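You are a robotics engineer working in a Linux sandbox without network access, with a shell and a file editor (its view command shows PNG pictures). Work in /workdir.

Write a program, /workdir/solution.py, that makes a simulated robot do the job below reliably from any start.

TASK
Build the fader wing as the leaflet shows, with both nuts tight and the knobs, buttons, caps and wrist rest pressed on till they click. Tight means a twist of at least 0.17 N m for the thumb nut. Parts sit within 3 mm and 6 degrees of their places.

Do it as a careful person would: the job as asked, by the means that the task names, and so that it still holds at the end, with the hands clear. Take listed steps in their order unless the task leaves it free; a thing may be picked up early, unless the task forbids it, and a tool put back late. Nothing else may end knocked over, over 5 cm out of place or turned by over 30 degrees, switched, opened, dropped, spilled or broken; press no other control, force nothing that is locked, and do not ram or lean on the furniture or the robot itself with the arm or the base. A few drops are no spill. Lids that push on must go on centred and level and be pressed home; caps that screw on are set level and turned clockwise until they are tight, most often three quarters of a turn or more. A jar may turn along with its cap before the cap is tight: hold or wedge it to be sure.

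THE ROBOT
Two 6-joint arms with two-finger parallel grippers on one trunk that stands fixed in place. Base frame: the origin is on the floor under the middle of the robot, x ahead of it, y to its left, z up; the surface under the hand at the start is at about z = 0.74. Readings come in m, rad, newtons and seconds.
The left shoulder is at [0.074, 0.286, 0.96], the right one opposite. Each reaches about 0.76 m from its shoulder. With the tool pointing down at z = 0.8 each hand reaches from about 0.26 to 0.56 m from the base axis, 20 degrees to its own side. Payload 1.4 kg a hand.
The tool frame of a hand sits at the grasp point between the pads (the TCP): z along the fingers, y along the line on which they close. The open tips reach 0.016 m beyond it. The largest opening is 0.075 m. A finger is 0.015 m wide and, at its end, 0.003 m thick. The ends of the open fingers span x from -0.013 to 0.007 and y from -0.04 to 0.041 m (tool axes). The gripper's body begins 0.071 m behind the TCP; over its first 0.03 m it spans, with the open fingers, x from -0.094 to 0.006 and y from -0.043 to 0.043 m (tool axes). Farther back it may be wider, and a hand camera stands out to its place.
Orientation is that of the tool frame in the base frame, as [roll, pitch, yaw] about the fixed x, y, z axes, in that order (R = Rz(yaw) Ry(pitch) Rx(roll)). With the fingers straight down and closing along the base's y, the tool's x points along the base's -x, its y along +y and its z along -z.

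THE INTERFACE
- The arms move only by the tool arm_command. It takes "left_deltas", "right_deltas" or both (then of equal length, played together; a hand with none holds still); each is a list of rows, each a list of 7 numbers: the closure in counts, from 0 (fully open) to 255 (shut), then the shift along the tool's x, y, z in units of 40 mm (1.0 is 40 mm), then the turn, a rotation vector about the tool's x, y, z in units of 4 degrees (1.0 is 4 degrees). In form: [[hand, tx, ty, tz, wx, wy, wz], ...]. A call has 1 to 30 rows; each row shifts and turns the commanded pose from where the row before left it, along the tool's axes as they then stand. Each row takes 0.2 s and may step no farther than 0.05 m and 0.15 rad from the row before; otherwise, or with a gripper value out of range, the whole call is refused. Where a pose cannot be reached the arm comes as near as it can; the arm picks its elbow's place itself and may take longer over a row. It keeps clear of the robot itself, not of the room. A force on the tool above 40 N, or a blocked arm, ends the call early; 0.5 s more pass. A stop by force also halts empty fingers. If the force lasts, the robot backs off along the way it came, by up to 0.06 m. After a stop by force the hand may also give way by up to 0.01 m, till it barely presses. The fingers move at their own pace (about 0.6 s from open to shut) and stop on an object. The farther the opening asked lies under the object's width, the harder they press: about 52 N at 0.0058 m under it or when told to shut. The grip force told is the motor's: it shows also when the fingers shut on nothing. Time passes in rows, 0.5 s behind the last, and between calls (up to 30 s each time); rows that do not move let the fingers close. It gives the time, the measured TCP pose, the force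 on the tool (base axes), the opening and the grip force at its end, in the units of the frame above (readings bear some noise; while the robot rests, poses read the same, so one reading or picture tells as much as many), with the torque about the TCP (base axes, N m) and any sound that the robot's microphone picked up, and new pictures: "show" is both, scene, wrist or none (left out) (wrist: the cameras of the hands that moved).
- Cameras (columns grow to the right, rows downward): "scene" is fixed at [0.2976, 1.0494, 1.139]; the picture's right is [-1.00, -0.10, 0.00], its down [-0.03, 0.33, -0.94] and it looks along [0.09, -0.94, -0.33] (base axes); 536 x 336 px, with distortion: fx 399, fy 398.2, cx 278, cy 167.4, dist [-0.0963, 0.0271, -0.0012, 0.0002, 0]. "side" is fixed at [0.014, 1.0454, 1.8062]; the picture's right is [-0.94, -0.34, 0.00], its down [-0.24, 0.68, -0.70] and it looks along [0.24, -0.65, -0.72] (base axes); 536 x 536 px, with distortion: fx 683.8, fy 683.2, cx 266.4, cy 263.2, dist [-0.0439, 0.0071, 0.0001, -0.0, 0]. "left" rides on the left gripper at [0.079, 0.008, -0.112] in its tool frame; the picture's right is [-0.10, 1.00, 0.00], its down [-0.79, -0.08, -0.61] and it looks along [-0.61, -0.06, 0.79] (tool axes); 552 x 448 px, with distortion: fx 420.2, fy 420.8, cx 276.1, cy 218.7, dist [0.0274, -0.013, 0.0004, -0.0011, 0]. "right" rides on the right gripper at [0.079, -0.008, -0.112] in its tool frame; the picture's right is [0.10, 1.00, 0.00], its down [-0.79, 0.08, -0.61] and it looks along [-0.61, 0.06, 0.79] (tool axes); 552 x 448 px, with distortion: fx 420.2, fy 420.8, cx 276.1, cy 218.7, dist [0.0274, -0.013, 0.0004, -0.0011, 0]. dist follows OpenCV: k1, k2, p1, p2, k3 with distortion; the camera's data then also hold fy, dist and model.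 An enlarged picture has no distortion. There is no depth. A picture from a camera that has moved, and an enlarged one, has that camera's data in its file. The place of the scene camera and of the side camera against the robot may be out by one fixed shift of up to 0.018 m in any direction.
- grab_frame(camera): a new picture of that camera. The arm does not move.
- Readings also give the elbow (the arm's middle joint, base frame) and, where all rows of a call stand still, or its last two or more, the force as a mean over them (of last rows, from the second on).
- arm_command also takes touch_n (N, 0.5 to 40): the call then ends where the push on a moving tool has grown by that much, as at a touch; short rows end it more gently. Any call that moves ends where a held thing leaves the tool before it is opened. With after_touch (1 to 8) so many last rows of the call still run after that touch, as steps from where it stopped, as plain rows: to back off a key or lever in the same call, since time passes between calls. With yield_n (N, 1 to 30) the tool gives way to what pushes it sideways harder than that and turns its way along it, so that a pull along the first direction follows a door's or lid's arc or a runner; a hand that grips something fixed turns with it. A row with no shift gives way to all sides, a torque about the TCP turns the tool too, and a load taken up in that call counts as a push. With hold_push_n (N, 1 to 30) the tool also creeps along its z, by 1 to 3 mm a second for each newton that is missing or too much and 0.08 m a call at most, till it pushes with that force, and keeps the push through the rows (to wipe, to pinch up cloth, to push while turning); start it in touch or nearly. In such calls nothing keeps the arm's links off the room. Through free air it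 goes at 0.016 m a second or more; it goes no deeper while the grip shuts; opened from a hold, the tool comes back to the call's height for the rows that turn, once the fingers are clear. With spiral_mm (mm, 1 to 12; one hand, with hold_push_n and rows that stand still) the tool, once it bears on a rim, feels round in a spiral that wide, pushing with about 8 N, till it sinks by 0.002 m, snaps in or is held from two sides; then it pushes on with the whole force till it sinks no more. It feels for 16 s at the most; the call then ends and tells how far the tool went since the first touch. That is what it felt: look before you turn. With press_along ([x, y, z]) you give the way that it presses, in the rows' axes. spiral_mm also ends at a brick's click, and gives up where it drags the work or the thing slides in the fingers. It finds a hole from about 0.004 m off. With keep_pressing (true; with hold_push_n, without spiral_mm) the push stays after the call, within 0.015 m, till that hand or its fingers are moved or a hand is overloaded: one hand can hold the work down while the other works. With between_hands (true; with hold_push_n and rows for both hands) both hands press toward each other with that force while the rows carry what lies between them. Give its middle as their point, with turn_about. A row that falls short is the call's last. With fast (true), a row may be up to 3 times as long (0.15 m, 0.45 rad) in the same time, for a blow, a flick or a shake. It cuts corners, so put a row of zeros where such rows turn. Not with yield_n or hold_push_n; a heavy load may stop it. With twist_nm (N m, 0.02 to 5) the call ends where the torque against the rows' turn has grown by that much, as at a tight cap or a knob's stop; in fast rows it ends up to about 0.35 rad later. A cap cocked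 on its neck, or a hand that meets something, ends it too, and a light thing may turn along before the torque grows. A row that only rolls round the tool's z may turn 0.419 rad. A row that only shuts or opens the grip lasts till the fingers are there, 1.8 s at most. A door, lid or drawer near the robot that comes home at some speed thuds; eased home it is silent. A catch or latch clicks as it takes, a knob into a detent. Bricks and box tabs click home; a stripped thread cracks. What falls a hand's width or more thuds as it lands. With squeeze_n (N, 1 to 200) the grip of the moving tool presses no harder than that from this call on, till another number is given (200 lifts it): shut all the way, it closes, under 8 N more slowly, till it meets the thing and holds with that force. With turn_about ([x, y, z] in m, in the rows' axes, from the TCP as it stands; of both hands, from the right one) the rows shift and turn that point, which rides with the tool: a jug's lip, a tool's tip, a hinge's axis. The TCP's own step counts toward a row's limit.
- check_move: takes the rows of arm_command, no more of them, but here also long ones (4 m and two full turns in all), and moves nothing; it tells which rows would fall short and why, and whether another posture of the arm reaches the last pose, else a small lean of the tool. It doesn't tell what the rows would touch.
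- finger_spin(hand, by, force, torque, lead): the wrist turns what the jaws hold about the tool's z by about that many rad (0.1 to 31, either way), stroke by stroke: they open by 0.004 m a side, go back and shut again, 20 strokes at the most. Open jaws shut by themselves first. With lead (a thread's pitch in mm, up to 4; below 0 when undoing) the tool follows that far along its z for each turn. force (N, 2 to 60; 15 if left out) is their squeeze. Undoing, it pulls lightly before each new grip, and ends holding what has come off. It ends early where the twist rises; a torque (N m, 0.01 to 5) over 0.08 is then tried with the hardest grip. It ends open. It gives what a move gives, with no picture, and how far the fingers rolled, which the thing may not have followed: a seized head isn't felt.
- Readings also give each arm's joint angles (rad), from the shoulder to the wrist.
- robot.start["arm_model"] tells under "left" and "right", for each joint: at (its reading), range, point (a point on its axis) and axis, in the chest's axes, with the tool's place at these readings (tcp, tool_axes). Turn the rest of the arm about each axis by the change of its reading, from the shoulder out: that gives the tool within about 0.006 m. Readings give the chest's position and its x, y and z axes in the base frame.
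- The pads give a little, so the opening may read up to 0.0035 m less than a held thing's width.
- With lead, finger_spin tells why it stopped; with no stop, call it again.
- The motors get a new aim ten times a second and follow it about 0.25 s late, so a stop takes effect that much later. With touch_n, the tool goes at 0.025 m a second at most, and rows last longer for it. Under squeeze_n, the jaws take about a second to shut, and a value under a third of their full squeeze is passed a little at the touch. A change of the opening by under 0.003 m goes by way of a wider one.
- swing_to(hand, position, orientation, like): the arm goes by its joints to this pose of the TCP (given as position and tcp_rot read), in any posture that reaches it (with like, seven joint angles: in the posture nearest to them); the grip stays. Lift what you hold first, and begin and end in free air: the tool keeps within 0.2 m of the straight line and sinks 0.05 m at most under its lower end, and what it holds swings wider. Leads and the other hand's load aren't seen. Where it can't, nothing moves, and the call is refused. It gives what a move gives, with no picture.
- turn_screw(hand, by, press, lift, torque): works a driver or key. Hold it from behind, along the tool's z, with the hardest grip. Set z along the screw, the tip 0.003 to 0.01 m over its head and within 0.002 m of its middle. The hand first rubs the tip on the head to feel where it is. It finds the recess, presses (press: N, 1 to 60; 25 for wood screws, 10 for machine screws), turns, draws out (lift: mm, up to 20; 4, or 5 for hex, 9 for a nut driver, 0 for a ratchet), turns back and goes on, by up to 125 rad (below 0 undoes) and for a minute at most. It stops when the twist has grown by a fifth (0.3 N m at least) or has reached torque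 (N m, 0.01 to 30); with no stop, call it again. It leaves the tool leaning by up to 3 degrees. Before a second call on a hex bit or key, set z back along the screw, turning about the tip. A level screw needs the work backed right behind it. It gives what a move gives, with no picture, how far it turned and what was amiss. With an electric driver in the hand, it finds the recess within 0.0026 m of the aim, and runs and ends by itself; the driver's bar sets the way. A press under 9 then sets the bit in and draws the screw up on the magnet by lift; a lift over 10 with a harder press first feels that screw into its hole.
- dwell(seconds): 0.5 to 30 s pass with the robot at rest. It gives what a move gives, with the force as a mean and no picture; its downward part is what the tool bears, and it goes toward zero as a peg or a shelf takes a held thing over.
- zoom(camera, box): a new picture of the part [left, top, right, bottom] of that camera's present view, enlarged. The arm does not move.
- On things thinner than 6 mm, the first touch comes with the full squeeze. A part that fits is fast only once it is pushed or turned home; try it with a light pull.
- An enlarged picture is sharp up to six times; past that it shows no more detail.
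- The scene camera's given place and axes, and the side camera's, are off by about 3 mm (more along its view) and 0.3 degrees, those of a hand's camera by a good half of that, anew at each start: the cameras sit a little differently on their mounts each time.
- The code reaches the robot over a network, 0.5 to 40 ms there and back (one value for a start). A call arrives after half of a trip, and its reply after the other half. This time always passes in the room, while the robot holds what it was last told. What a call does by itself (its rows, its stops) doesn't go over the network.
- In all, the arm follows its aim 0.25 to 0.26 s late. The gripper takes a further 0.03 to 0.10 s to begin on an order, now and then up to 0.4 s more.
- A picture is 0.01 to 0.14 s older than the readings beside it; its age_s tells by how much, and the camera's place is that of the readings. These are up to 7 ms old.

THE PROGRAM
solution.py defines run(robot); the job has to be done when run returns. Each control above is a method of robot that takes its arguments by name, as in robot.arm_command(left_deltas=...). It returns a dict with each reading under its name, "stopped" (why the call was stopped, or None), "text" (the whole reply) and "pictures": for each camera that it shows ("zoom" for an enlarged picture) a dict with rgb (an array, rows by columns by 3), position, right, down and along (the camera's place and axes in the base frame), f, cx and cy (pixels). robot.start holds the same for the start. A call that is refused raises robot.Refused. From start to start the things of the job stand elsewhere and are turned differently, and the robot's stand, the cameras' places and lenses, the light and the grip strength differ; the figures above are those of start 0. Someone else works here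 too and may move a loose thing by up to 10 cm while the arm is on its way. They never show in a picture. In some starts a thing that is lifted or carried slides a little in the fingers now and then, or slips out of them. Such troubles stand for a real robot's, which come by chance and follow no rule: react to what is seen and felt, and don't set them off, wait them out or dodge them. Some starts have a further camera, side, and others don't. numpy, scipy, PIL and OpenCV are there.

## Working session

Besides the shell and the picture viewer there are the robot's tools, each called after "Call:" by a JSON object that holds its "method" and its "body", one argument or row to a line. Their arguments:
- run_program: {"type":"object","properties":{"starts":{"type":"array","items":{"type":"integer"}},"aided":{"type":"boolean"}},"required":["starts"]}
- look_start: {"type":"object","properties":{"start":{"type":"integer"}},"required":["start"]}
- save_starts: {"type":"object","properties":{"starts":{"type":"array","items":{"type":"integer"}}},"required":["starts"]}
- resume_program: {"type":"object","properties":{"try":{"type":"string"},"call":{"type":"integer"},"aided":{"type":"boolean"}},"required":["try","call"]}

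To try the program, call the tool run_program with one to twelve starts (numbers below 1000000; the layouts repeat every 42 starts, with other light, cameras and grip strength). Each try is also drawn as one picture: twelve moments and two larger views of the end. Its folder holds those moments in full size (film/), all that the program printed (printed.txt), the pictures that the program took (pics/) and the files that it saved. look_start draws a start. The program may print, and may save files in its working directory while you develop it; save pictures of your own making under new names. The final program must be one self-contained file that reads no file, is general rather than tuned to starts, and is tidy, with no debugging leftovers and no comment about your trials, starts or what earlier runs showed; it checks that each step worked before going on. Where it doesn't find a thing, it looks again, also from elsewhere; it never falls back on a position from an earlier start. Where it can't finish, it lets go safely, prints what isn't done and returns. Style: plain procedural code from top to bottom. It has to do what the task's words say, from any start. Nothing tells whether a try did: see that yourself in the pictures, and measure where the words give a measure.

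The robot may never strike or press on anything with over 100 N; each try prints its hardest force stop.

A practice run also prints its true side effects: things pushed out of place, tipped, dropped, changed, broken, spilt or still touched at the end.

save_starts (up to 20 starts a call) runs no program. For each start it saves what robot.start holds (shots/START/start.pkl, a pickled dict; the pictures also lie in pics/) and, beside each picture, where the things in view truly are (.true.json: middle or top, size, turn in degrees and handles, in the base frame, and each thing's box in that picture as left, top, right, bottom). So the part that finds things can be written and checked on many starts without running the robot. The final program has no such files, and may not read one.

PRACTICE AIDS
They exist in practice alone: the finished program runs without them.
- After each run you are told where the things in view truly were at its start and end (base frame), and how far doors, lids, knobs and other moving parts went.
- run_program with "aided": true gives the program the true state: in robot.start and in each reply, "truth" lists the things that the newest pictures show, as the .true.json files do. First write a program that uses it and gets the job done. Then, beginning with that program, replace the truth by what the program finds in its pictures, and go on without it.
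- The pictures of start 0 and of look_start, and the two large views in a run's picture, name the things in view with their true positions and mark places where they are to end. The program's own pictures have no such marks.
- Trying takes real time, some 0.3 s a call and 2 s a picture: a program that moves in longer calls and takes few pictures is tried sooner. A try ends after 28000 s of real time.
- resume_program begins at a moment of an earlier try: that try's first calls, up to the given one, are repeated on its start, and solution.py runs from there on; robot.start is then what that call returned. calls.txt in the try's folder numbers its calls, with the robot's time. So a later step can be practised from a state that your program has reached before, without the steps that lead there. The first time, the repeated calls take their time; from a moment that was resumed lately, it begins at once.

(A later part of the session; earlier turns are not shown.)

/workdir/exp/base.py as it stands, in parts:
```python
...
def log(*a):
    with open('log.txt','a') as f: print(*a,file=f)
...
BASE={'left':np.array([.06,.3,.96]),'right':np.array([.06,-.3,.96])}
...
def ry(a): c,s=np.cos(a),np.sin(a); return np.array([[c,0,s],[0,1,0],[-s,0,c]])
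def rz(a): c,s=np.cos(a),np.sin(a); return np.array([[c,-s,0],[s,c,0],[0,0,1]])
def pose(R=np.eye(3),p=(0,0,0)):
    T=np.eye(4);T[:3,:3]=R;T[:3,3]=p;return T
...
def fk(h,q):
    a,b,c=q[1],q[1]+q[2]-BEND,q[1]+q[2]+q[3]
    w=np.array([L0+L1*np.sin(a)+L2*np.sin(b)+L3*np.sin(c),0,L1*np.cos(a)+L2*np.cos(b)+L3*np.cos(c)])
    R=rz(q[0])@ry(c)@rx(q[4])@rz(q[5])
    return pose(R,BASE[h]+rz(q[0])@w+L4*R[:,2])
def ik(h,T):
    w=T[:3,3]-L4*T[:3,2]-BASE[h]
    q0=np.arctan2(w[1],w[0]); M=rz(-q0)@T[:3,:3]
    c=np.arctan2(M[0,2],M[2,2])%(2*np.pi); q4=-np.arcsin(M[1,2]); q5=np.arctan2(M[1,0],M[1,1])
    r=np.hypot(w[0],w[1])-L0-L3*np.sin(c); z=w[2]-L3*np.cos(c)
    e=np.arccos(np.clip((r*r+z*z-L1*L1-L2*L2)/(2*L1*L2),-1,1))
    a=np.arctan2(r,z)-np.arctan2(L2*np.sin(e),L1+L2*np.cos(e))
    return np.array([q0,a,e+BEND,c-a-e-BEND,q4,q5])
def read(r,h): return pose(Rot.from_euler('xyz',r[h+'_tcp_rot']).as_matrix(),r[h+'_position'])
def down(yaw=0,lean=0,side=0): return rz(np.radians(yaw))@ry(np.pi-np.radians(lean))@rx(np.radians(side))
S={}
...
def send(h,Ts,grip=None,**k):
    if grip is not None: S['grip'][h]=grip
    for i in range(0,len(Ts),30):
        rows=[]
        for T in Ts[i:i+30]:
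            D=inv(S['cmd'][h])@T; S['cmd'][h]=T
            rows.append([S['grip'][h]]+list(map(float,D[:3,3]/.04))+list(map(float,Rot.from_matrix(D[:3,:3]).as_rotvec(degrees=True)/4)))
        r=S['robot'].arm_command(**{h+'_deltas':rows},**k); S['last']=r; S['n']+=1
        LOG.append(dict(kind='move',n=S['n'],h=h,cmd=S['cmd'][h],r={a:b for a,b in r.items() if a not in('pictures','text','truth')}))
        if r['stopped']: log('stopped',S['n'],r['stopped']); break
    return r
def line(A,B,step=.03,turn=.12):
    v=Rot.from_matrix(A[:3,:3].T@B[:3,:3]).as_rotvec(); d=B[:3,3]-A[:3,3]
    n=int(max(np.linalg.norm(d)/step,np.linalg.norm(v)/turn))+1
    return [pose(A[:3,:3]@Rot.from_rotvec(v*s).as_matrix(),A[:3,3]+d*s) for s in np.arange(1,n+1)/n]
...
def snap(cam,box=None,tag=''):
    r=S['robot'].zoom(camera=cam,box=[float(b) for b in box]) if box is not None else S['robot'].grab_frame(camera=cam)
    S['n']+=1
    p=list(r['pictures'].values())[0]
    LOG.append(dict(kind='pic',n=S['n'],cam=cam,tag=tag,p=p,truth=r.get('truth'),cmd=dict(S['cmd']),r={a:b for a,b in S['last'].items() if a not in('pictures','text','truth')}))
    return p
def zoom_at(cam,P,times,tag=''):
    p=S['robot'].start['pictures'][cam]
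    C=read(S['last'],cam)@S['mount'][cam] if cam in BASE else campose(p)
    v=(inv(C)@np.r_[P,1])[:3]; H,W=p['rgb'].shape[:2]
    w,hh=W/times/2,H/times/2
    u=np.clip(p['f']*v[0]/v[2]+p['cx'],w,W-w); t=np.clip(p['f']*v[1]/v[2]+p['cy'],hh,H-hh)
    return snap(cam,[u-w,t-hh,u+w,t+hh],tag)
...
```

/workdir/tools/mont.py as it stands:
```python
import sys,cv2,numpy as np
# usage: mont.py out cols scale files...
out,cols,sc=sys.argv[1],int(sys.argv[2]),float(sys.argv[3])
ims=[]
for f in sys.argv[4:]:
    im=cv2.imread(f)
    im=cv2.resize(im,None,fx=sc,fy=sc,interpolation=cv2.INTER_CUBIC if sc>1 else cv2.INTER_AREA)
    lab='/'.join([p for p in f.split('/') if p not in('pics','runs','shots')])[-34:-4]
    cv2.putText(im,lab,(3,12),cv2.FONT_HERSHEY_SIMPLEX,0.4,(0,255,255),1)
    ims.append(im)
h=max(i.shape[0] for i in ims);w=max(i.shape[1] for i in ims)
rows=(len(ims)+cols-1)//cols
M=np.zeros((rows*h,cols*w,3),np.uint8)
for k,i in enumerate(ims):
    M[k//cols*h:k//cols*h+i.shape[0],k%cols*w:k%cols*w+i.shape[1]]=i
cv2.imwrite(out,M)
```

```bash
cd /workdir; sed -i 's/BASE\[h\]+rz(q\[0\])@w+L4\*R\[:,2\])/BASE[h]+rz(q[0])@w+R@[.044,0,L4])/; s/w=T\[:3,3\]-L4\*T\[:3,2\]-BASE\[h\]/w=T[:3,3]-T[:3,:3]@[.044,0,L4]-BASE[h]/' exp/base.py
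cat >> exp/base.py <<'E'
BAND=np.array([.009,.024,.02,.016,.013,.013])
LO=np.array([-2.5,-1.5,.3,-1.52,-1.5,-2.03]);HI=np.array([2.5,2.0,3.0,1.52,1.5,2.03])
def ok(h,T):
    q=ik(h,T); return bool(np.all(q>LO)&np.all(q<HI))
def settle(h,T,pre=[]):
    q=ik(h,T)
    return send(h,pre+[fk(h,q+a*BAND) for a in np.repeat([1.6,-1.4,1.2,-1,.8,-.6,.4,-.2,0],2)])
def jgo(h,T,dith=True):
    a,b=ik(h,S['cmd'][h]),ik(h,T); n=int(np.abs((b-a)*[1.2,1.2,1,1,1,.7]).sum()/.1)+1
    P=[fk(h,a+(b-a)*s) for s in np.arange(1,n+1)/n]
    return settle(h,T,P) if dith else send(h,P+[T]*3)
def viewpose(h,P,R,dist,px=(276,170)):
    M=S['mount'][h]; d=np.array([(px[0]-276)/420,(px[1]-219)/420,1]); d*=dist/np.linalg.norm(d)
    return pose(R,np.array(P)-R@(M[:3,:3]@d+M[:3,3]))
def thing(name): return [t for t in S['robot'].start['truth'] if name in t['name']]
E
cat > exp/e3.py <<'E'
def main(robot):
    for hh in BASE: log(ik(hh,read(robot.start,hh)),robot.start['arm_model'][hh]['at'])
    c=np.array(thing('chassis')[0]['centre']); pl=np.array(thing('plate')[0]['centre']); wr=np.array(thing('rest')[0]['centre'])
    jgo('left',pose(down(60),(.15,.62,.95))); jgo('right',pose(down(-40),(.25,-.55,.95)))
    for cam,t in (('scene',3),('side',3)):
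        zoom_at(cam,c,t,'ch'); zoom_at(cam,pl,t,'pl')
    h='left'
    for P,tag in ((c,'ch'),(pl,'pl'),(wr,'wr')):
        for yaw,lean,side,d in ((0,0,0,.3),(-80,0,0,.3),(70,0,0,.3),(0,-25,0,.26),(-80,0,0,.22)):
            R=down(yaw,lean,side)
            if d==.22: R=down(-90,-35); d=.3
            T=viewpose(h,P,R,d)
            if not ok(h,T): log('skip',tag,yaw,lean,ik(h,T)); continue
            jgo(h,T); snap(h,None,tag); zoom_at(h,P,2,tag)
    jgo('left',pose(down(20),(.25,.45,.95)))
    h='right'
    for t in robot.start['truth']:
        P=np.array(t['centre'])
        if P[1]>0 : continue
        if not(t['tilt']) and t is not [u for u in thing(t['name'].split()[-1]) if u['name'].split()[-1]==t['name'].split()[-1] and not u['tilt'] and u['centre'][1]<=0][0]: continue
        az=np.degrees(np.arctan2(P[1]+.3,P[0]-.06))
        for yaw,lean in ((0,0),(0,25),(-90,0),(90,0)):
            for out in (0,10,20,30):
                R=rz(np.radians(az))@ry(-np.radians(out))@down(yaw,lean)
                T=viewpose(h,P,R,.21,(276,150))
                if ok(h,T): break
            else: continue
            U=T.copy(); U[2,3]+=.05
            if ok(h,U): jgo(h,U,False)
            jgo(h,T); zoom_at(h,P,2 if 'motor' in t['name'] else 3.5,t['name']+' %d %d'%(t['tilt'],t['yaw']))
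E
cat exp/base.py exp/e3.py > solution.py
```

```text
(no output)
```

Call:
{"method": "run_program", "body": {
  "starts": [6,11,19],
  "aided": true
}}

```text
start 6: the program crashed; ended at 0 s after 1 calls; force stops 0; side effects: none; picture: runs/006_start6/film.png
truly, at the start (base frame, m): fader wing chassis middle [0.44, 0.28, 0.775], turned -90.0 degrees; face plate middle [0.474, 0.55, 0.758], turned -90.0 degrees; motor fader middle [0.525, 0.105, 0.768], turned -88.0 degrees; motor fader middle [0.525, 0.05, 0.768], turned -93.0 degrees; motor fader middle [0.525, -0.142, 0.764], turned 54.0 degrees; motor fader middle [0.525, -0.06, 0.768], turned -92.0 degrees; wrist rest middle [0.264, 0.576, 0.755], turned -88.0 degrees; fader cap middle [0.269, 0.068, 0.747], turned -2.0 degrees; mute button middle [0.262, 0.137, 0.746], turned -170.0 degrees; green knob middle [0.318, -0.098, 0.758], turned -176.0 degrees; fader cap middle [0.27, -0.089, 0.752], turned -121.0 degrees; mute button middle [0.688, -0.014, 0.746], turned 120.0 degrees; red knob middle [0.586, -0.003, 0.758], turned -92.0 degrees; fader cap middle [0.406, -0.161, 0.747], turned -96.0 degrees; mute button middle [0.267, 0.285, 0.748], turned 115.0 degrees; blue knob middle [0.271, -0.177, 0.749], turned -97.0 degrees
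truly, at the end (base frame, m): fader wing chassis middle [0.44, 0.28, 0.775], turned -90.0 degrees; face plate middle [0.474, 0.55, 0.758], turned -90.0 degrees; motor fader middle [0.525, 0.105, 0.768], turned -88.0 degrees; motor fader middle [0.525, 0.05, 0.768], turned -93.0 degrees; motor fader middle [0.525, -0.142, 0.764], turned 54.0 degrees; motor fader middle [0.525, -0.06, 0.768], turned -92.0 degrees; wrist rest middle [0.264, 0.576, 0.755], turned -88.0 degrees; fader cap middle [0.269, 0.068, 0.747], turned -2.0 degrees; mute button middle [0.262, 0.137, 0.746], turned -170.0 degrees; green knob middle [0.318, -0.098, 0.758], turned -176.0 degrees; fader cap middle [0.27, -0.089, 0.752], turned -121.0 degrees; mute button middle [0.688, -0.014, 0.746], turned 120.0 degrees; red knob middle [0.586, -0.003, 0.758], turned -92.0 degrees; fader cap middle [0.406, -0.161, 0.747], turned -96.0 degrees; mute button middle [0.267, 0.285, 0.748], turned 115.0 degrees; blue knob middle [0.271, -0.177, 0.749], turned -97.0 degrees
Traceback (most recent call last):
  File "solution.py", line 75, in run
    try: main(robot)
         ~~~~^^^^^^^
  File "solution.py", line 95, in main
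    jgo('left',pose(down(60),(.15,.62,.95))); jgo('right',pose(down(-40),(.25,-.55,.95)))
    ~~~^^^^^^^^^^^^^^^^^^^^^^^^^^^^^^^^^^^^^
  File "solution.py", line 87, in jgo
    return settle(h,T,P) if dith else send(h,P+[T]*3)
           ~~~~~~^^^^^^^
  File "solution.py", line 83, in settle
    return send(h,pre+[fk(h,q+a*BAND) for a in np.repeat([1.6,-1.4,1.2,-1,.8,-.6,.4,-.2,0],2)])
  File "solution.py", line 47, in send
    r=S['robot'].arm_command(**{h+'_deltas':rows},**k); S['last']=r; S['n']+=1
Refused: row 30 steps farther than a row can; nothing moved

start 11: the program crashed; ended at 7 s after 2 calls; force stops 0; side effects: none; picture: runs/006_start11/film.png
truly, at the start (base frame, m): fader wing chassis middle [0.44, 0.18, 0.775], turned -90.0 degrees; face plate middle [0.475, 0.45, 0.758], turned -90.0 degrees; motor fader middle [0.525, 0.005, 0.768], turned -88.0 degrees; motor fader middle [0.525, -0.05, 0.768], turned -93.0 degrees; motor fader middle [0.525, -0.105, 0.768], turned -89.0 degrees; motor fader middle [0.622, -0.173, 0.765], turned -104.0 degrees; wrist rest middle [0.321, 0.45, 0.759], turned -90.0 degrees; fader cap middle [0.509, -0.199, 0.756], turned -2.0 degrees; mute button middle [0.523, -0.288, 0.746], turned -54.0 degrees; green knob middle [0.462, -0.252, 0.749], turned 15.0 degrees; fader cap middle [0.262, -0.031, 0.746], turned 134.0 degrees; mute button middle [0.348, -0.299, 0.746], turned 128.0 degrees; red knob middle [0.423, -0.239, 0.748], turned 175.0 degrees; fader cap middle [0.253, -0.214, 0.747], turned 83.0 degrees; mute button middle [0.618, -0.116, 0.748], turned 58.0 degrees; blue knob middle [0.584, -0.24, 0.748], turned -2.0 degrees
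truly, at the end (base frame, m): fader wing chassis middle [0.44, 0.18, 0.775], turned -90.0 degrees; face plate middle [0.475, 0.45, 0.758], turned -90.0 degrees; motor fader middle [0.525, 0.005, 0.768], turned -88.0 degrees; motor fader middle [0.525, -0.05, 0.768], turned -93.0 degrees; motor fader middle [0.525, -0.105, 0.768], turned -89.0 degrees; motor fader middle [0.622, -0.173, 0.765], turned -104.0 degrees; wrist rest middle [0.321, 0.45, 0.759], turned -90.0 degrees; fader cap middle [0.509, -0.199, 0.756], turned -2.0 degrees; mute button middle [0.523, -0.288, 0.746], turned -54.0 degrees; green knob middle [0.462, -0.252, 0.749], turned 15.0 degrees; fader cap middle [0.262, -0.031, 0.746], turned 134.0 degrees; mute button middle [0.348, -0.299, 0.746], turned 128.0 degrees; red knob middle [0.423, -0.239, 0.748], turned 175.0 degrees; fader cap middle [0.253, -0.214, 0.747], turned 83.0 degrees; mute button middle [0.618, -0.116, 0.748], turned 58.0 degrees; blue knob middle [0.584, -0.24, 0.748], turned -2.0 degrees
Traceback (most recent call last):
  File "solution.py", line 75, in run
    try: main(robot)
         ~~~~^^^^^^^
  File "solution.py", line 95, in main
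    jgo('left',pose(down(60),(.15,.62,.95))); jgo('right',pose(down(-40),(.25,-.55,.95)))
    ~~~^^^^^^^^^^^^^^^^^^^^^^^^^^^^^^^^^^^^^
  File "solution.py", line 87, in jgo
    return settle(h,T,P) if dith else send(h,P+[T]*3)
           ~~~~~~^^^^^^^
  File "solution.py", line 83, in settle
    return send(h,pre+[fk(h,q+a*BAND) for a in np.repeat([1.6,-1.4,1.2,-1,.8,-.6,.4,-.2,0],2)])
  File "solution.py", line 47, in send
    r=S['robot'].arm_command(**{h+'_deltas':rows},**k); S['last']=r; S['n']+=1
Refused: row 3 steps farther than a row can; nothing moved

start 19: the program crashed; ended at 7 s after 2 calls; force stops 0; side effects: none; picture: runs/006_start19/film.png
truly, at the start (base frame, m): fader wing chassis middle [0.44, 0.18, 0.775], turned -90.0 degrees; face plate middle [0.475, 0.45, 0.758], turned -90.0 degrees; motor fader middle [0.525, 0.005, 0.768], turned -88.0 degrees; motor fader middle [0.346, -0.248, 0.748], turned -63.0 degrees; motor fader middle [0.525, -0.105, 0.768], turned -89.0 degrees; motor fader middle [0.566, -0.172, 0.768], turned 111.0 degrees; wrist rest middle [0.321, 0.45, 0.759], turned -90.0 degrees; fader cap middle [0.675, -0.102, 0.747], turned 0.0 degrees; mute button middle [0.373, 0.005, 0.755], turned -84.0 degrees; green knob middle [0.249, -0.204, 0.749], turned -101.0 degrees; fader cap middle [0.301, -0.167, 0.756], turned -83.0 degrees; mute button middle [0.355, -0.277, 0.746], turned 154.0 degrees; red knob middle [0.26, 0.239, 0.749], turned -169.0 degrees; fader cap middle [0.252, 0.034, 0.747], turned -116.0 degrees; mute button middle [0.615, -0.062, 0.748], turned -116.0 degrees; blue knob middle [0.247, -0.033, 0.749], turned 13.0 degrees
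truly, at the end (base frame, m): fader wing chassis middle [0.44, 0.18, 0.775], turned -90.0 degrees; face plate middle [0.475, 0.45, 0.758], turned -90.0 degrees; motor fader middle [0.525, 0.005, 0.768], turned -88.0 degrees; motor fader middle [0.346, -0.248, 0.748], turned -63.0 degrees; motor fader middle [0.525, -0.105, 0.768], turned -89.0 degrees; motor fader middle [0.566, -0.172, 0.768], turned 111.0 degrees; wrist rest middle [0.321, 0.45, 0.759], turned -90.0 degrees; fader cap middle [0.675, -0.102, 0.747], turned 0.0 degrees; mute button middle [0.373, 0.005, 0.755], turned -84.0 degrees; green knob middle [0.249, -0.204, 0.749], turned -101.0 degrees; fader cap middle [0.301, -0.167, 0.756], turned -83.0 degrees; mute button middle [0.355, -0.277, 0.746], turned 154.0 degrees; red knob middle [0.26, 0.239, 0.749], turned -169.0 degrees; fader cap middle [0.252, 0.034, 0.747], turned -116.0 degrees; mute button middle [0.615, -0.062, 0.748], turned -116.0 degrees; blue knob middle [0.247, -0.033, 0.749], turned 13.0 degrees
Traceback (most recent call last):
  File "solution.py", line 75, in run
    try: main(robot)
         ~~~~^^^^^^^
  File "solution.py", line 95, in main
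    jgo('left',pose(down(60),(.15,.62,.95))); jgo('right',pose(down(-40),(.25,-.55,.95)))
    ~~~^^^^^^^^^^^^^^^^^^^^^^^^^^^^^^^^^^^^^
  File "solution.py", line 87, in jgo
    return settle(h,T,P) if dith else send(h,P+[T]*3)
           ~~~~~~^^^^^^^
  File "solution.py", line 83, in settle
    return send(h,pre+[fk(h,q+a*BAND) for a in np.repeat([1.6,-1.4,1.2,-1,.8,-.6,.4,-.2,0],2)])
  File "solution.py", line 47, in send
    r=S['robot'].arm_command(**{h+'_deltas':rows},**k); S['last']=r; S['n']+=1
Refused: row 9 steps farther than a row can; nothing moved
```

```bash
cd /workdir; cat runs/006_start6/log.txt; cat > tools/ls.py <<'E'
import pickle,sys
L=pickle.load(open(sys.argv[1]+'/log.pkl','rb'))['log']
print([(i+1,e['cam'],e['tag']) for i,e in enumerate([e for e in L if e['kind']=='pic'])])
E
python3 tools/ls.py runs/006_start11; ls runs/006_start11/pics | grep png | tr '\n' ' '
```

```text
[-0.2221  0.1458  1.7044  1.2873 -0.0046 -0.2165] [0.22253, 0.14678, 0.0, 1.70344, 1.28701, 1.57586, 0.21694]
[0.5626 0.3002 1.5119 1.3227 0.0023 0.549 ] [0.562, 0.29828, 0.0, 1.51372, 1.32174, 1.57289, 0.54821]
[]
000_left.png 000_right.png 000_scene.png 000_side.png 
```

```bash
cd /workdir; python3 - <<'E'
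s=open('exp/base.py').read()
s=s.replace("""    if grip is not None: S['grip'][h]=grip
""","""    if grip is not None: S['grip'][h]=grip
    Ts=[U for A,B in zip([S['cmd'][h]]+Ts,Ts) for U in line(A,B,.048,.145)]
""")
s=s.replace("BAND=np.array([.009,.024,.02,.016,.013,.013])","BAND=np.array([.009,.026,-.02,.016,-.013,.013])")
open('exp/base.py','w').write(s)
E
cat > tools/dry.py <<'E'
import sys,pickle,json,glob,runpy,os,numpy as np
from scipy.spatial.transform import Rotation as Rot
class R:
    class Refused(Exception): pass
    def __init__(s,n):
        s.start=pickle.load(open(f'/workdir/shots/{n}/start.pkl','rb'))
        s.start['truth']=json.load(open(f'/workdir/shots/{n}/pics/000_side.true.json'))['things']
        s.r=dict(s.start); s.calls=0; s.rows=0; s.pics=0
    def arm_command(s,**k):
        s.calls+=1
        for h in('left','right'):
            rows=k.get(h+'_deltas')
            if rows is None: continue
            assert 1<=len(rows)<=30
            p=np.array(s.r[h+'_position']);Q=Rot.from_euler('xyz',s.r[h+'_tcp_rot'])
            for w in rows:
                s.rows+=1
                assert np.linalg.norm(w[1:4])*.04<=.05 and np.radians(np.linalg.norm(w[4:])*4)<=.15
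                p=p+Q.apply(np.array(w[1:4])*.04);Q=Q*Rot.from_rotvec(np.array(w[4:])*4,degrees=True)
            s.r=dict(s.r);s.r[h+'_position']=list(p);s.r[h+'_tcp_rot']=list(Q.as_euler('xyz'))
        return s.r
    def swing_to(s,hand,position,orientation,**k):
        s.r=dict(s.r);s.r[hand+'_position']=position;s.r[hand+'_tcp_rot']=orientation;return s.r
    def dwell(s,**k): return s.r
    def finger_spin(s,**k): return s.r
    def check_move(s,**k): return {'text':''}
    def grab_frame(s,camera): s.pics+=1; return {'pictures':{camera:s.start['pictures'][camera]},'truth':s.start['truth']}
    def zoom(s,camera,box): s.pics+=1; return {'pictures':{'zoom':s.start['pictures'][camera]},'truth':s.start['truth']}
os.makedirs('/tmp/dry',exist_ok=True);os.chdir('/tmp/dry')
for n in sys.argv[1:]:
    if os.path.exists('log.txt'): os.remove('log.txt')
    r=R(n); runpy.run_path('/workdir/solution.py')['run'](r); print('start',n,'calls',r.calls,'rows',r.rows,'pics',r.pics)
E
cat exp/base.py exp/e3.py > solution.py; python3 tools/dry.py 6 11 19; cat /tmp/dry/log.txt
```

```text
start 6 calls 78 rows 1667 pics 46
start 11 calls 113 rows 2439 pics 64
start 19 calls 88 rows 1842 pics 52
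[-0.7164  0.1909  1.4533  1.4927  0.01   -0.7059] [0.71646, 0.19024, 0.0, 1.45403, 1.49208, 1.5605, 0.70581]
[ 0.5509  0.2806  1.5378  1.3184 -0.0118  0.5404] [0.551, 0.28047, 0.0, 1.53746, 1.31947, 1.5591, 0.53983]
skip ch 0 -25 [-0.2284  1.3087  0.2402  2.0191  0.0958 -0.2076]
skip ch -80 0 [-0.6137  1.0785  0.6094  1.837  -0.488   0.8605]
skip pl 0 -25 [ 0.2907  1.3575  0.2402  1.9641 -0.1214  0.2647]
```

Call:
{"method": "run_program", "body": {
  "starts": [6,11],
  "aided": true
}}

```text
start 6: the program ran to its end; ended at 365 s after 123 calls; force stops 0; side effects: none; picture: runs/007_start6/film.png
truly, at the start (base frame, m): fader wing chassis middle [0.44, 0.28, 0.775], turned -90.0 degrees; face plate middle [0.474, 0.55, 0.758], turned -90.0 degrees; motor fader middle [0.525, 0.105, 0.768], turned -88.0 degrees; motor fader middle [0.525, 0.05, 0.768], turned -93.0 degrees; motor fader middle [0.525, -0.142, 0.764], turned 54.0 degrees; motor fader middle [0.525, -0.06, 0.768], turned -92.0 degrees; wrist rest middle [0.264, 0.576, 0.755], turned -88.0 degrees; fader cap middle [0.269, 0.068, 0.747], turned -2.0 degrees; mute button middle [0.262, 0.137, 0.746], turned -170.0 degrees; green knob middle [0.318, -0.098, 0.758], turned -176.0 degrees; fader cap middle [0.27, -0.089, 0.752], turned -121.0 degrees; mute button middle [0.688, -0.014, 0.746], turned 120.0 degrees; red knob middle [0.586, -0.003, 0.758], turned -92.0 degrees; fader cap middle [0.406, -0.161, 0.747], turned -96.0 degrees; mute button middle [0.267, 0.285, 0.748], turned 115.0 degrees; blue knob middle [0.271, -0.177, 0.749], turned -97.0 degrees
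truly, at the end (base frame, m): fader wing chassis middle [0.44, 0.28, 0.775], turned -90.0 degrees; face plate middle [0.474, 0.55, 0.758], turned -90.0 degrees; motor fader middle [0.525, 0.105, 0.768], turned -88.0 degrees; motor fader middle [0.525, 0.05, 0.768], turned -93.0 degrees; motor fader middle [0.525, -0.142, 0.764], turned 54.0 degrees; motor fader middle [0.525, -0.06, 0.768], turned -92.0 degrees; wrist rest middle [0.264, 0.576, 0.755], turned -88.0 degrees; fader cap middle [0.269, 0.068, 0.747], turned -2.0 degrees; mute button middle [0.262, 0.137, 0.746], turned -170.0 degrees; green knob middle [0.318, -0.098, 0.758], turned -176.0 degrees; fader cap middle [0.27, -0.089, 0.752], turned -121.0 degrees; mute button middle [0.688, -0.014, 0.746], turned 120.0 degrees; red knob middle [0.586, -0.003, 0.758], turned -92.0 degrees; fader cap middle [0.406, -0.161, 0.747], turned -96.0 degrees; mute button middle [0.267, 0.285, 0.748], turned 115.0 degrees; blue knob middle [0.271, -0.177, 0.749], turned -97.0 degrees

start 11: the program ran to its end; ended at 501 s after 176 calls; force stops 0; side effects: none; picture: runs/007_start11/film.png
truly, at the start (base frame, m): fader wing chassis middle [0.44, 0.18, 0.775], turned -90.0 degrees; face plate middle [0.475, 0.45, 0.758], turned -90.0 degrees; motor fader middle [0.525, 0.005, 0.768], turned -88.0 degrees; motor fader middle [0.525, -0.05, 0.768], turned -93.0 degrees; motor fader middle [0.525, -0.105, 0.768], turned -89.0 degrees; motor fader middle [0.622, -0.173, 0.765], turned -104.0 degrees; wrist rest middle [0.321, 0.45, 0.759], turned -90.0 degrees; fader cap middle [0.509, -0.199, 0.756], turned -2.0 degrees; mute button middle [0.523, -0.288, 0.746], turned -54.0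 degrees; green knob middle [0.462, -0.252, 0.749], turned 15.0 degrees; fader cap middle [0.262, -0.031, 0.746], turned 134.0 degrees; mute button middle [0.348, -0.299, 0.746], turned 128.0 degrees; red knob middle [0.423, -0.239, 0.748], turned 175.0 degrees; fader cap middle [0.253, -0.214, 0.747], turned 83.0 degrees; mute button middle [0.618, -0.116, 0.748], turned 58.0 degrees; blue knob middle [0.584, -0.24, 0.748], turned -2.0 degrees
truly, at the end (base frame, m): fader wing chassis middle [0.44, 0.18, 0.775], turned -90.0 degrees; face plate middle [0.475, 0.45, 0.758], turned -90.0 degrees; motor fader middle [0.525, 0.005, 0.768], turned -88.0 degrees; motor fader middle [0.525, -0.05, 0.768], turned -93.0 degrees; motor fader middle [0.525, -0.105, 0.768], turned -89.0 degrees; motor fader middle [0.622, -0.173, 0.765], turned -104.0 degrees; wrist rest middle [0.321, 0.45, 0.759], turned -90.0 degrees; fader cap middle [0.509, -0.199, 0.756], turned -2.0 degrees; mute button middle [0.523, -0.288, 0.746], turned -54.0 degrees; green knob middle [0.462, -0.252, 0.749], turned 15.0 degrees; fader cap middle [0.262, -0.031, 0.746], turned 134.0 degrees; mute button middle [0.348, -0.299, 0.746], turned 128.0 degrees; red knob middle [0.423, -0.239, 0.748], turned 175.0 degrees; fader cap middle [0.253, -0.214, 0.747], turned 83.0 degrees; mute button middle [0.618, -0.116, 0.748], turned 58.0 degrees; blue knob middle [0.584, -0.24, 0.748], turned -2.0 degrees
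```

```bash
cd /workdir; cat runs/007_start*/log.txt | grep -v skip; python3 tools/ls.py runs/007_start11; ls runs/007_start11/pics | grep png | tr '\n' ' '
```

```text
[-0.5751  0.3232  1.4805  1.3333  0.0037 -0.5636] [0.57561, 0.32306, 0.0, 1.48074, 1.33343, 1.56783, 0.56409]
[0.3125 0.2713 1.5498 1.3145 0.0109 0.304 ] [0.31311, 0.27122, 0.0, 1.54968, 1.31476, 1.58266, 0.30491]
stopped 59 stopped in row 3 (right hand): the arm was blocked; the commanded pose is now the measured one
stopped 72 stopped in row 6 (right hand): the arm was blocked; the commanded pose is now the measured one
stopped 78 stopped in row 3 (right hand): the arm was blocked; the commanded pose is now the measured one
stopped 97 stopped in row 21 (right hand): the arm was blocked (forearm on something outside); the commanded pose is now the measured one
stopped 104 stopped in row 3 (right hand): the arm was blocked (forearm on something outside); the commanded pose is now the measured one
stopped 152 stopped in row 6 (right hand): the arm was blocked; the commanded pose is now the measured one
[-0.2221  0.1458  1.7044  1.2873 -0.0046 -0.2165] [0.22253, 0.14678, 0.0, 1.70344, 1.28701, 1.57586, 0.21694]
[0.5626 0.3002 1.5119 1.3227 0.0023 0.549 ] [0.562, 0.29828, 0.0, 1.51372, 1.32174, 1.57289, 0.54821]
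stopped 3 stopped in row 26 (right hand): the arm was blocked (forearm on something outside); the commanded pose is now the measured one
[(1, 'scene', 'ch'), (2, 'scene', 'pl'), (3, 'side', 'ch'), (4, 'side', 'pl'), (5, 'left', 'ch'), (6, 'left', 'ch'), (7, 'left', 'ch'), (8, 'left', 'ch'), (9, 'left', 'ch'), (10, 'left', 'ch'), (11, 'left', 'pl'), (12, 'left', 'pl'), (13, 'left', 'pl'), (14, 'left', 'pl'), (15, 'left', 'pl'), (16, 'left', 'pl'), (17, 'left', 'pl'), (18, 'left', 'pl'), (19, 'left', 'wr'), (20, 'left', 'wr'), (21, 'left', 'wr'), (22, 'left', 'wr'), (23, 'left', 'wr'), (24, 'left', 'wr'), (25, 'left', 'wr'), (26, 'left', 'wr'), (27, 'left', 'wr'), (28, 'left', 'wr'), (29, 'right', 'motor fader 0 -93'), (30, 'right', 'motor fader 0 -93'), (31, 'right', 'motor fader 0 -93'), (32, 'right', 'motor fader 0 -93'), (33, 'right', 'motor fader 7 -104'), (34, 'right', 'motor fader 7 -104'), (35, 'right', 'motor fader 7 -104'), (36, 'right', 'motor fader 7 -104'), (37, 'right', 'fader cap 0 -2'), (38, 'right', 'fader cap 0 -2'), (39, 'right', 'fader cap 0 -2'), (40, 'right', 'fader cap 0 -2'), (41, 'right', 'mute button 0 -54'), (42, 'right', 'mute button 0 -54'), (43, 'right', 'mute button 0 -54'), (44, 'right', 'mute button 0 -54'), (45, 'right', 'green knob 0 15'), (46, 'right', 'green knob 0 15'), (47, 'right', 'green knob 0 15'), (48, 'right', 'green knob 0 15'), (49, 'right', 'fader cap 90 134'), (50, 'right', 'fader cap 90 134'), (51, 'right', 'fader cap 90 134'), (52, 'right', 'fader cap 90 134'), (53, 'right', 'red knob 89 175'), (54, 'right', 'red knob 89 175'), (55, 'right', 'red knob 89 175'), (56, 'right', 'red knob 89 175'), (57, 'right', 'mute button 90 58'), (58, 'right', 'mute button 90 58'), (59, 'right', 'mute button 90 58'), (60, 'right', 'mute button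 90 58'), (61, 'right', 'blue knob 90 -2'), (62, 'right', 'blue knob 90 -2'), (63, 'right', 'blue knob 90 -2'), (64, 'right', 'blue knob 90 -2')]
000_left.png 000_right.png 000_scene.png 000_side.png 007_zoom.png 008_zoom.png 009_zoom.png 010_zoom.png 014_left.png 015_zoom.png 019_left.png 020_zoom.png 024_left.png 025_zoom.png 029_left.png 030_zoom.png 034_left.png 035_zoom.png 039_left.png 040_zoom.png 044_left.png 045_zoom.png 049_left.png 050_zoom.png 054_left.png 055_zoom.png 059_left.png 060_zoom.png 064_left.png 065_zoom.png 069_left.png 070_zoom.png 077_zoom.png 081_zoom.png 085_zoom.png 089_zoom.png 092_zoom.png 096_zoom.png 099_zoom.png 104_zoom.png 108_zoom.png 112_zoom.png 117_zoom.png 120_zoom.png 124_zoom.png 128_zoom.png 132_zoom.png 136_zoom.png 139_zoom.png 143_zoom.png 148_zoom.png 151_zoom.png 155_zoom.png 158_zoom.png 163_zoom.png 166_zoom.png 171_zoom.png 174_zoom.png 178_zoom.png 181_zoom.png 185_zoom.png 189_zoom.png 192_zoom.png 196_zoom.png 199_zoom.png 202_zoom.png 207_zoom.png 211_zoom.png 
```

```bash
cd /workdir; python3 - <<'E'
import pickle,numpy as np
exec(open('exp/base.py').read())
for s in (6,11):
    L=pickle.load(open(f'runs/007_start{s}/log.pkl','rb'))['log']
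    for e in L:
        if e['kind']=='move' and e['r']['stopped']:
            r=e['r'];print(s,e['n'],r['right_position'],r['right_joint angles'],r['right_elbow'],r['right_ft_force'])
E
python3 tools/mont.py view/a.png 3 1 shots/{13,14,15,16,19}/pics/000_side.png shots/14/pics/000_scene.png
```

```text
6 3 [0.319, -0.4639, 0.9649] [-0.576, 0.304, 0.0, 1.534, 1.307, 1.513, -0.131] [0.1429, -0.354, 1.212] [1.2, 4.3, 1.6]
11 59 [0.2623, -0.5412, 0.953] [-0.846, 0.333, 0.0, 1.541, 1.269, 1.571, -0.195] [0.1311, -0.3798, 1.2091] [2.8, -2.8, 1.2]
11 72 [0.2948, -0.5585, 0.9047] [-0.84, 0.326, 0.0, 1.728, 0.909, 1.511, -0.175] [0.13, -0.378, 1.21] [-1.3, 2.0, -0.6]
11 78 [0.3206, -0.5178, 0.936] [-0.84, 0.382, 0.0, 1.555, 1.3, 1.541, 1.353] [0.139, -0.388, 1.2049] [-1.2, 1.6, 2.1]
11 97 [0.1882, -0.5217, 0.9769] [-0.935, 0.316, 0.0, 1.546, 1.557, 1.585, -0.641] [0.1209, -0.382, 1.211] [-3.5, 9.3, -4.0]
11 104 [0.1964, -0.4771, 0.9789] [-1.038, 0.206, 0.0, 1.684, 1.557, 1.58, 0.726] [0.0981, -0.3641, 1.218] [-0.3, 0.2, 0.5]
11 152 [0.1136, -0.572, 0.9276] [-1.485, -0.112, 0.0, 2.147, 0.784, 1.511, 0.48] [0.0589, -0.2911, 1.222] [-1.4, 1.9, 1.9]
```

View /workdir/runs/007_start11/film.png

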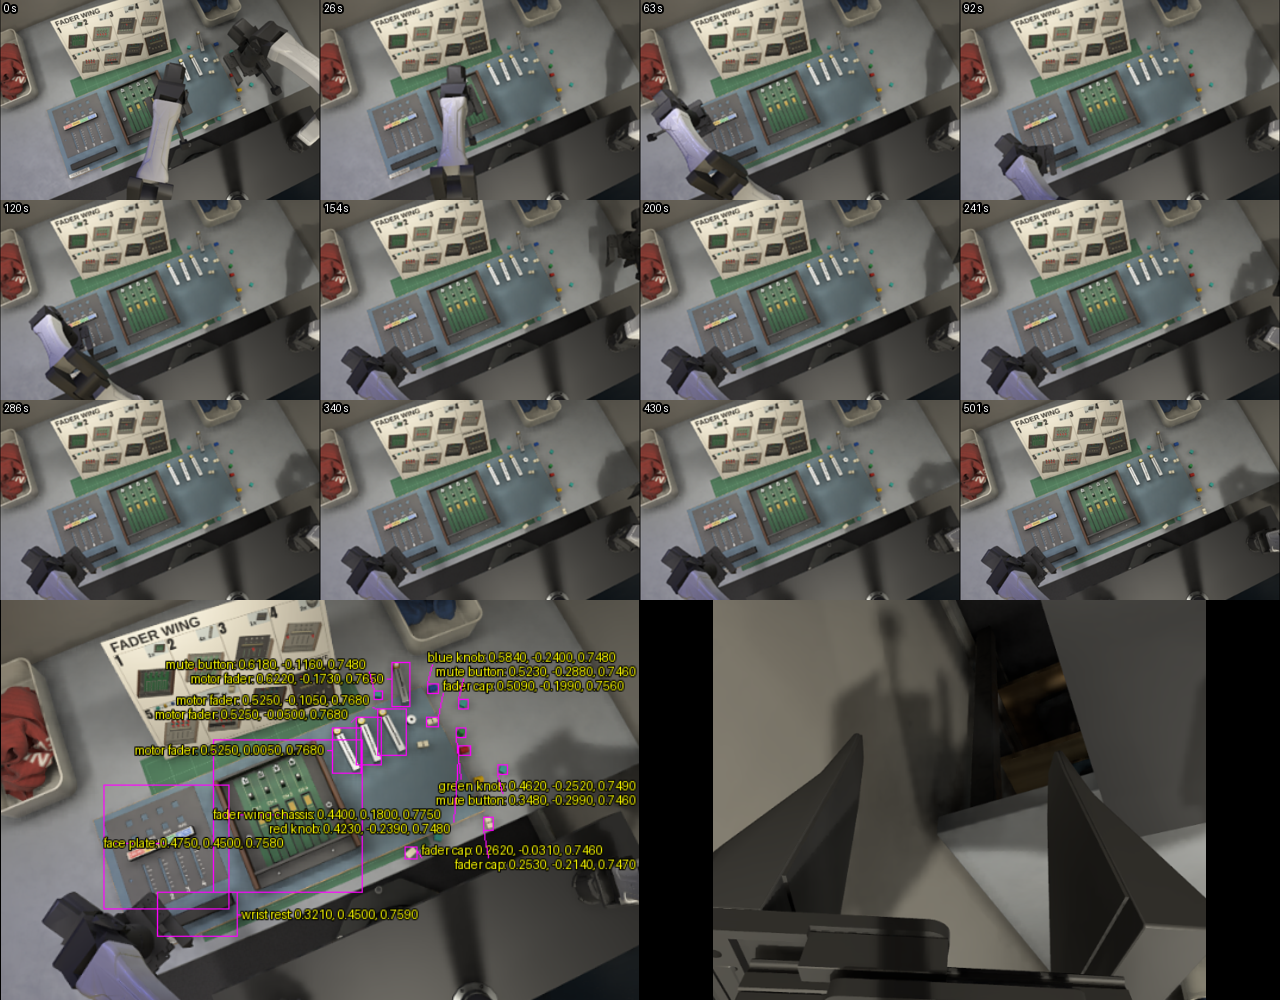

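View /workdir/view/a.png

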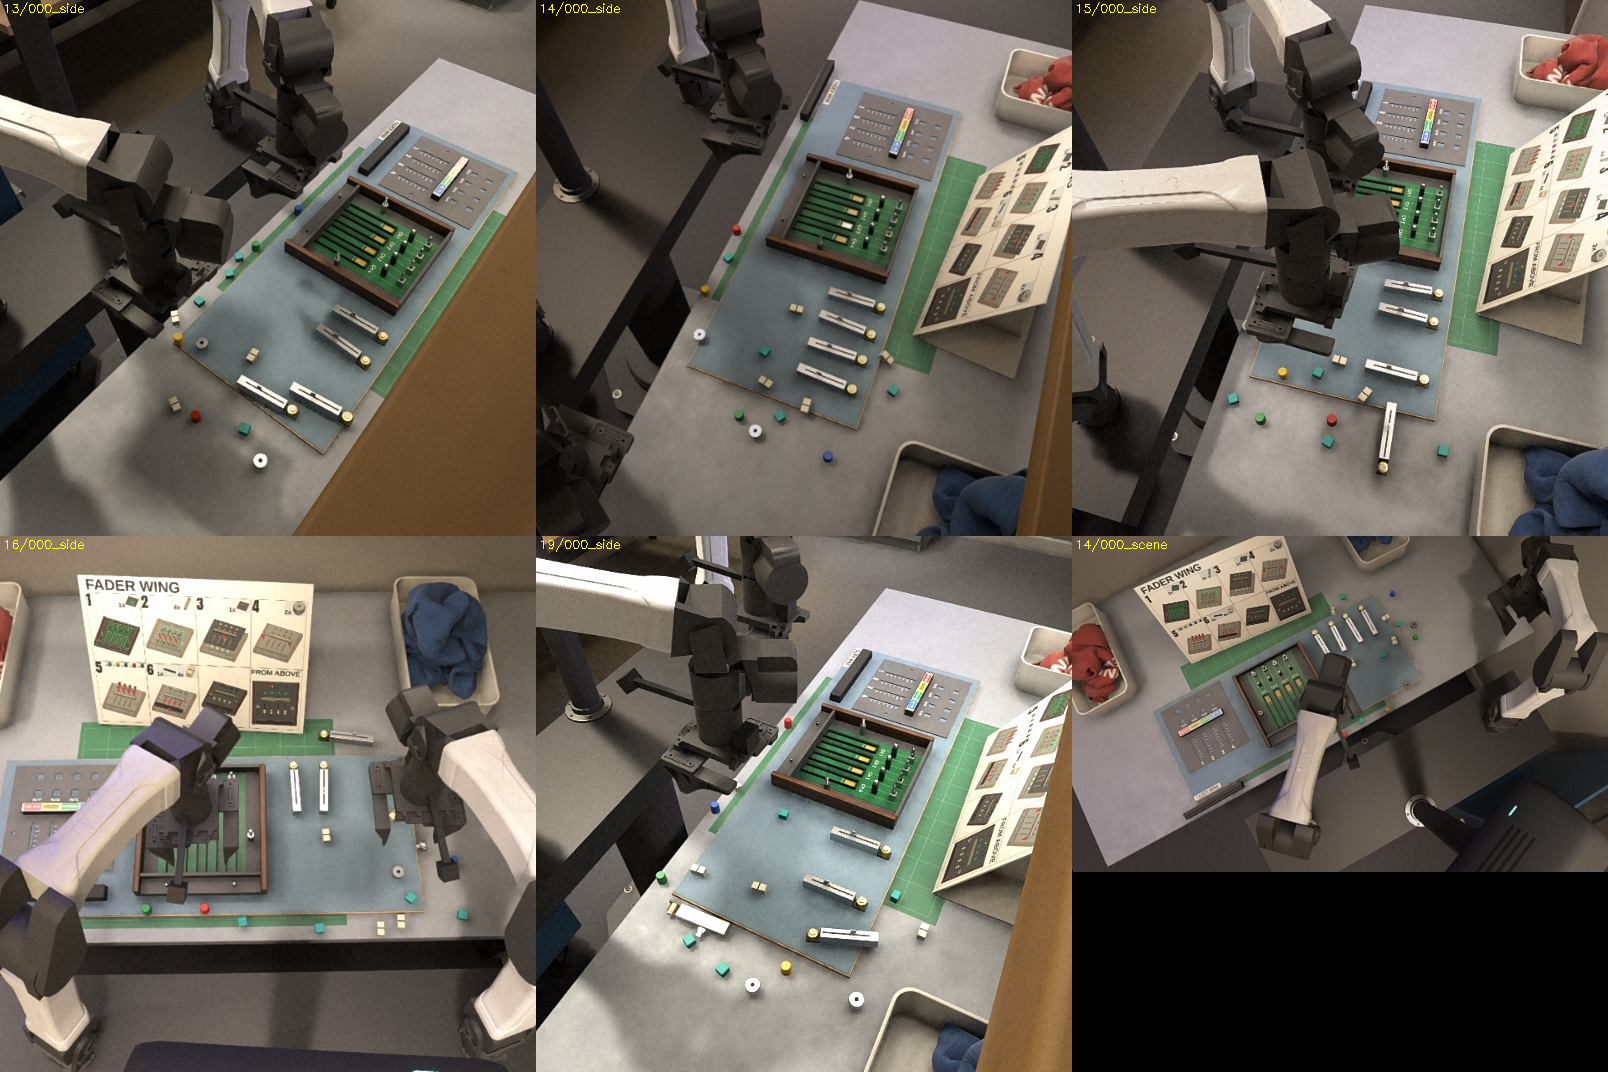

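```bash
cd /workdir
python3 - <<'E'
s=open('exp/base.py').read()
s=s.replace("log('stopped',S['n'],r['stopped']); break","log('stopped',S['n'],r['stopped']); S['cmd'][h]=read(r,h); break")
open('exp/base.py','w').write(s)
s=open('exp/e3.py').read()
a=s.index("    jgo('left',pose(down(60)"); b=s.index("    jgo('left',pose(down(20)")
open('exp/e4.py','w').write(s[:a]+s[b:])
E
cat exp/base.py exp/e4.py > solution.py; python3 tools/dry.py 11; P=runs/007_start6/pics; ls $P | grep png | head -34 | tr '\n' ' '
```

```text
start 11 calls 84 rows 1819 pics 36
000_left.png 000_right.png 000_scene.png 000_side.png 006_zoom.png 007_zoom.png 008_zoom.png 009_zoom.png 013_left.png 014_zoom.png 018_left.png 019_zoom.png 023_left.png 024_zoom.png 029_left.png 030_zoom.png 034_left.png 035_zoom.png 038_left.png 039_zoom.png 044_left.png 045_zoom.png 049_left.png 050_zoom.png 054_left.png 055_zoom.png 059_left.png 060_zoom.png 067_zoom.png 072_zoom.png 077_zoom.png 082_zoom.png 086_zoom.png 090_zoom.png 
```

Call:
{"method": "run_program", "body": {
  "starts": [11,19],
  "aided": true
}}

```text
start 11: the program ran to its end; ended at 406 s after 120 calls; force stops 0; side effects: none; picture: runs/008_start11/film.png
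truly, at the start (base frame, m): fader wing chassis middle [0.44, 0.18, 0.775], turned -90.0 degrees; face plate middle [0.475, 0.45, 0.758], turned -90.0 degrees; motor fader middle [0.525, 0.005, 0.768], turned -88.0 degrees; motor fader middle [0.525, -0.05, 0.768], turned -93.0 degrees; motor fader middle [0.525, -0.105, 0.768], turned -89.0 degrees; motor fader middle [0.622, -0.173, 0.765], turned -104.0 degrees; wrist rest middle [0.321, 0.45, 0.759], turned -90.0 degrees; fader cap middle [0.509, -0.199, 0.756], turned -2.0 degrees; mute button middle [0.523, -0.288, 0.746], turned -54.0 degrees; green knob middle [0.462, -0.252, 0.749], turned 15.0 degrees; fader cap middle [0.262, -0.031, 0.746], turned 134.0 degrees; mute button middle [0.348, -0.299, 0.746], turned 128.0 degrees; red knob middle [0.423, -0.239, 0.748], turned 175.0 degrees; fader cap middle [0.253, -0.214, 0.747], turned 83.0 degrees; mute button middle [0.618, -0.116, 0.748], turned 58.0 degrees; blue knob middle [0.584, -0.24, 0.748], turned -2.0 degrees
truly, at the end (base frame, m): fader wing chassis middle [0.44, 0.18, 0.775], turned -90.0 degrees; face plate middle [0.475, 0.45, 0.758], turned -90.0 degrees; motor fader middle [0.525, 0.005, 0.768], turned -88.0 degrees; motor fader middle [0.525, -0.05, 0.768], turned -93.0 degrees; motor fader middle [0.525, -0.105, 0.768], turned -89.0 degrees; motor fader middle [0.623, -0.171, 0.765], turned -96.0 degrees; wrist rest middle [0.321, 0.45, 0.759], turned -90.0 degrees; fader cap middle [0.509, -0.199, 0.756], turned -2.0 degrees; mute button middle [0.523, -0.288, 0.746], turned -54.0 degrees; green knob middle [0.462, -0.252, 0.749], turned 15.0 degrees; fader cap middle [0.262, -0.031, 0.746], turned 134.0 degrees; mute button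 middle [0.348, -0.299, 0.746], turned 128.0 degrees; red knob middle [0.423, -0.239, 0.748], turned 175.0 degrees; fader cap middle [0.253, -0.214, 0.747], turned 83.0 degrees; mute button middle [0.675, -0.075, 0.748], turned 67.0 degrees; blue knob middle [0.584, -0.24, 0.748], turned -2.0 degrees

start 19: the program ran to its end; ended at 251 s after 82 calls; force stops 1, the hardest at 75 N; side effects: none; picture: runs/008_start19/film.png
truly, at the start (base frame, m): fader wing chassis middle [0.44, 0.18, 0.775], turned -90.0 degrees; face plate middle [0.475, 0.45, 0.758], turned -90.0 degrees; motor fader middle [0.525, 0.005, 0.768], turned -88.0 degrees; motor fader middle [0.346, -0.248, 0.748], turned -63.0 degrees; motor fader middle [0.525, -0.105, 0.768], turned -89.0 degrees; motor fader middle [0.566, -0.172, 0.768], turned 111.0 degrees; wrist rest middle [0.321, 0.45, 0.759], turned -90.0 degrees; fader cap middle [0.675, -0.102, 0.747], turned 0.0 degrees; mute button middle [0.373, 0.005, 0.755], turned -84.0 degrees; green knob middle [0.249, -0.204, 0.749], turned -101.0 degrees; fader cap middle [0.301, -0.167, 0.756], turned -83.0 degrees; mute button middle [0.355, -0.277, 0.746], turned 154.0 degrees; red knob middle [0.26, 0.239, 0.749], turned -169.0 degrees; fader cap middle [0.252, 0.034, 0.747], turned -116.0 degrees; mute button middle [0.615, -0.062, 0.748], turned -116.0 degrees; blue knob middle [0.247, -0.033, 0.749], turned 13.0 degrees
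truly, at the end (base frame, m): fader wing chassis middle [0.441, 0.18, 0.775], turned -90.0 degrees; face plate middle [0.475, 0.45, 0.758], turned -90.0 degrees; motor fader middle [0.527, 0.005, 0.768], turned -88.0 degrees; motor fader middle [0.33, -0.239, 0.748], turned -77.0 degrees; motor fader middle [0.527, -0.105, 0.768], turned -89.0 degrees; motor fader middle [0.566, -0.2, 0.768], turned -178.0 degrees; wrist rest middle [0.322, 0.45, 0.759], turned -90.0 degrees; fader cap middle [0.675, -0.102, 0.747], turned 0.0 degrees; mute button middle [0.375, 0.005, 0.755], turned -84.0 degrees; green knob middle [0.249, -0.204, 0.749], turned -101.0 degrees; fader cap middle [0.303, -0.167, 0.756], turned -82.0 degrees; mute button middle [0.355, -0.277, 0.746], turned 154.0 degrees; red knob middle [0.26, 0.239, 0.749], turned -169.0 degrees; fader cap middle [0.252, 0.034, 0.747], turned -116.0 degrees; mute button middle [0.615, -0.062, 0.748], turned -116.0 degrees; blue knob middle [0.247, -0.033, 0.749], turned 13.0 degrees
```

```bash
cd /workdir; cat runs/008_start*/log.txt | grep stop; python3 tools/mont.py view/a.png 6 0.6 $(ls runs/008_start11/pics/*zoom.png)
```

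```text
stopped 72 stopped in row 27 (right hand): the force on the tool passed its limit at 75 N (the readings are from after the stop); the commanded pose is now the measured one
```

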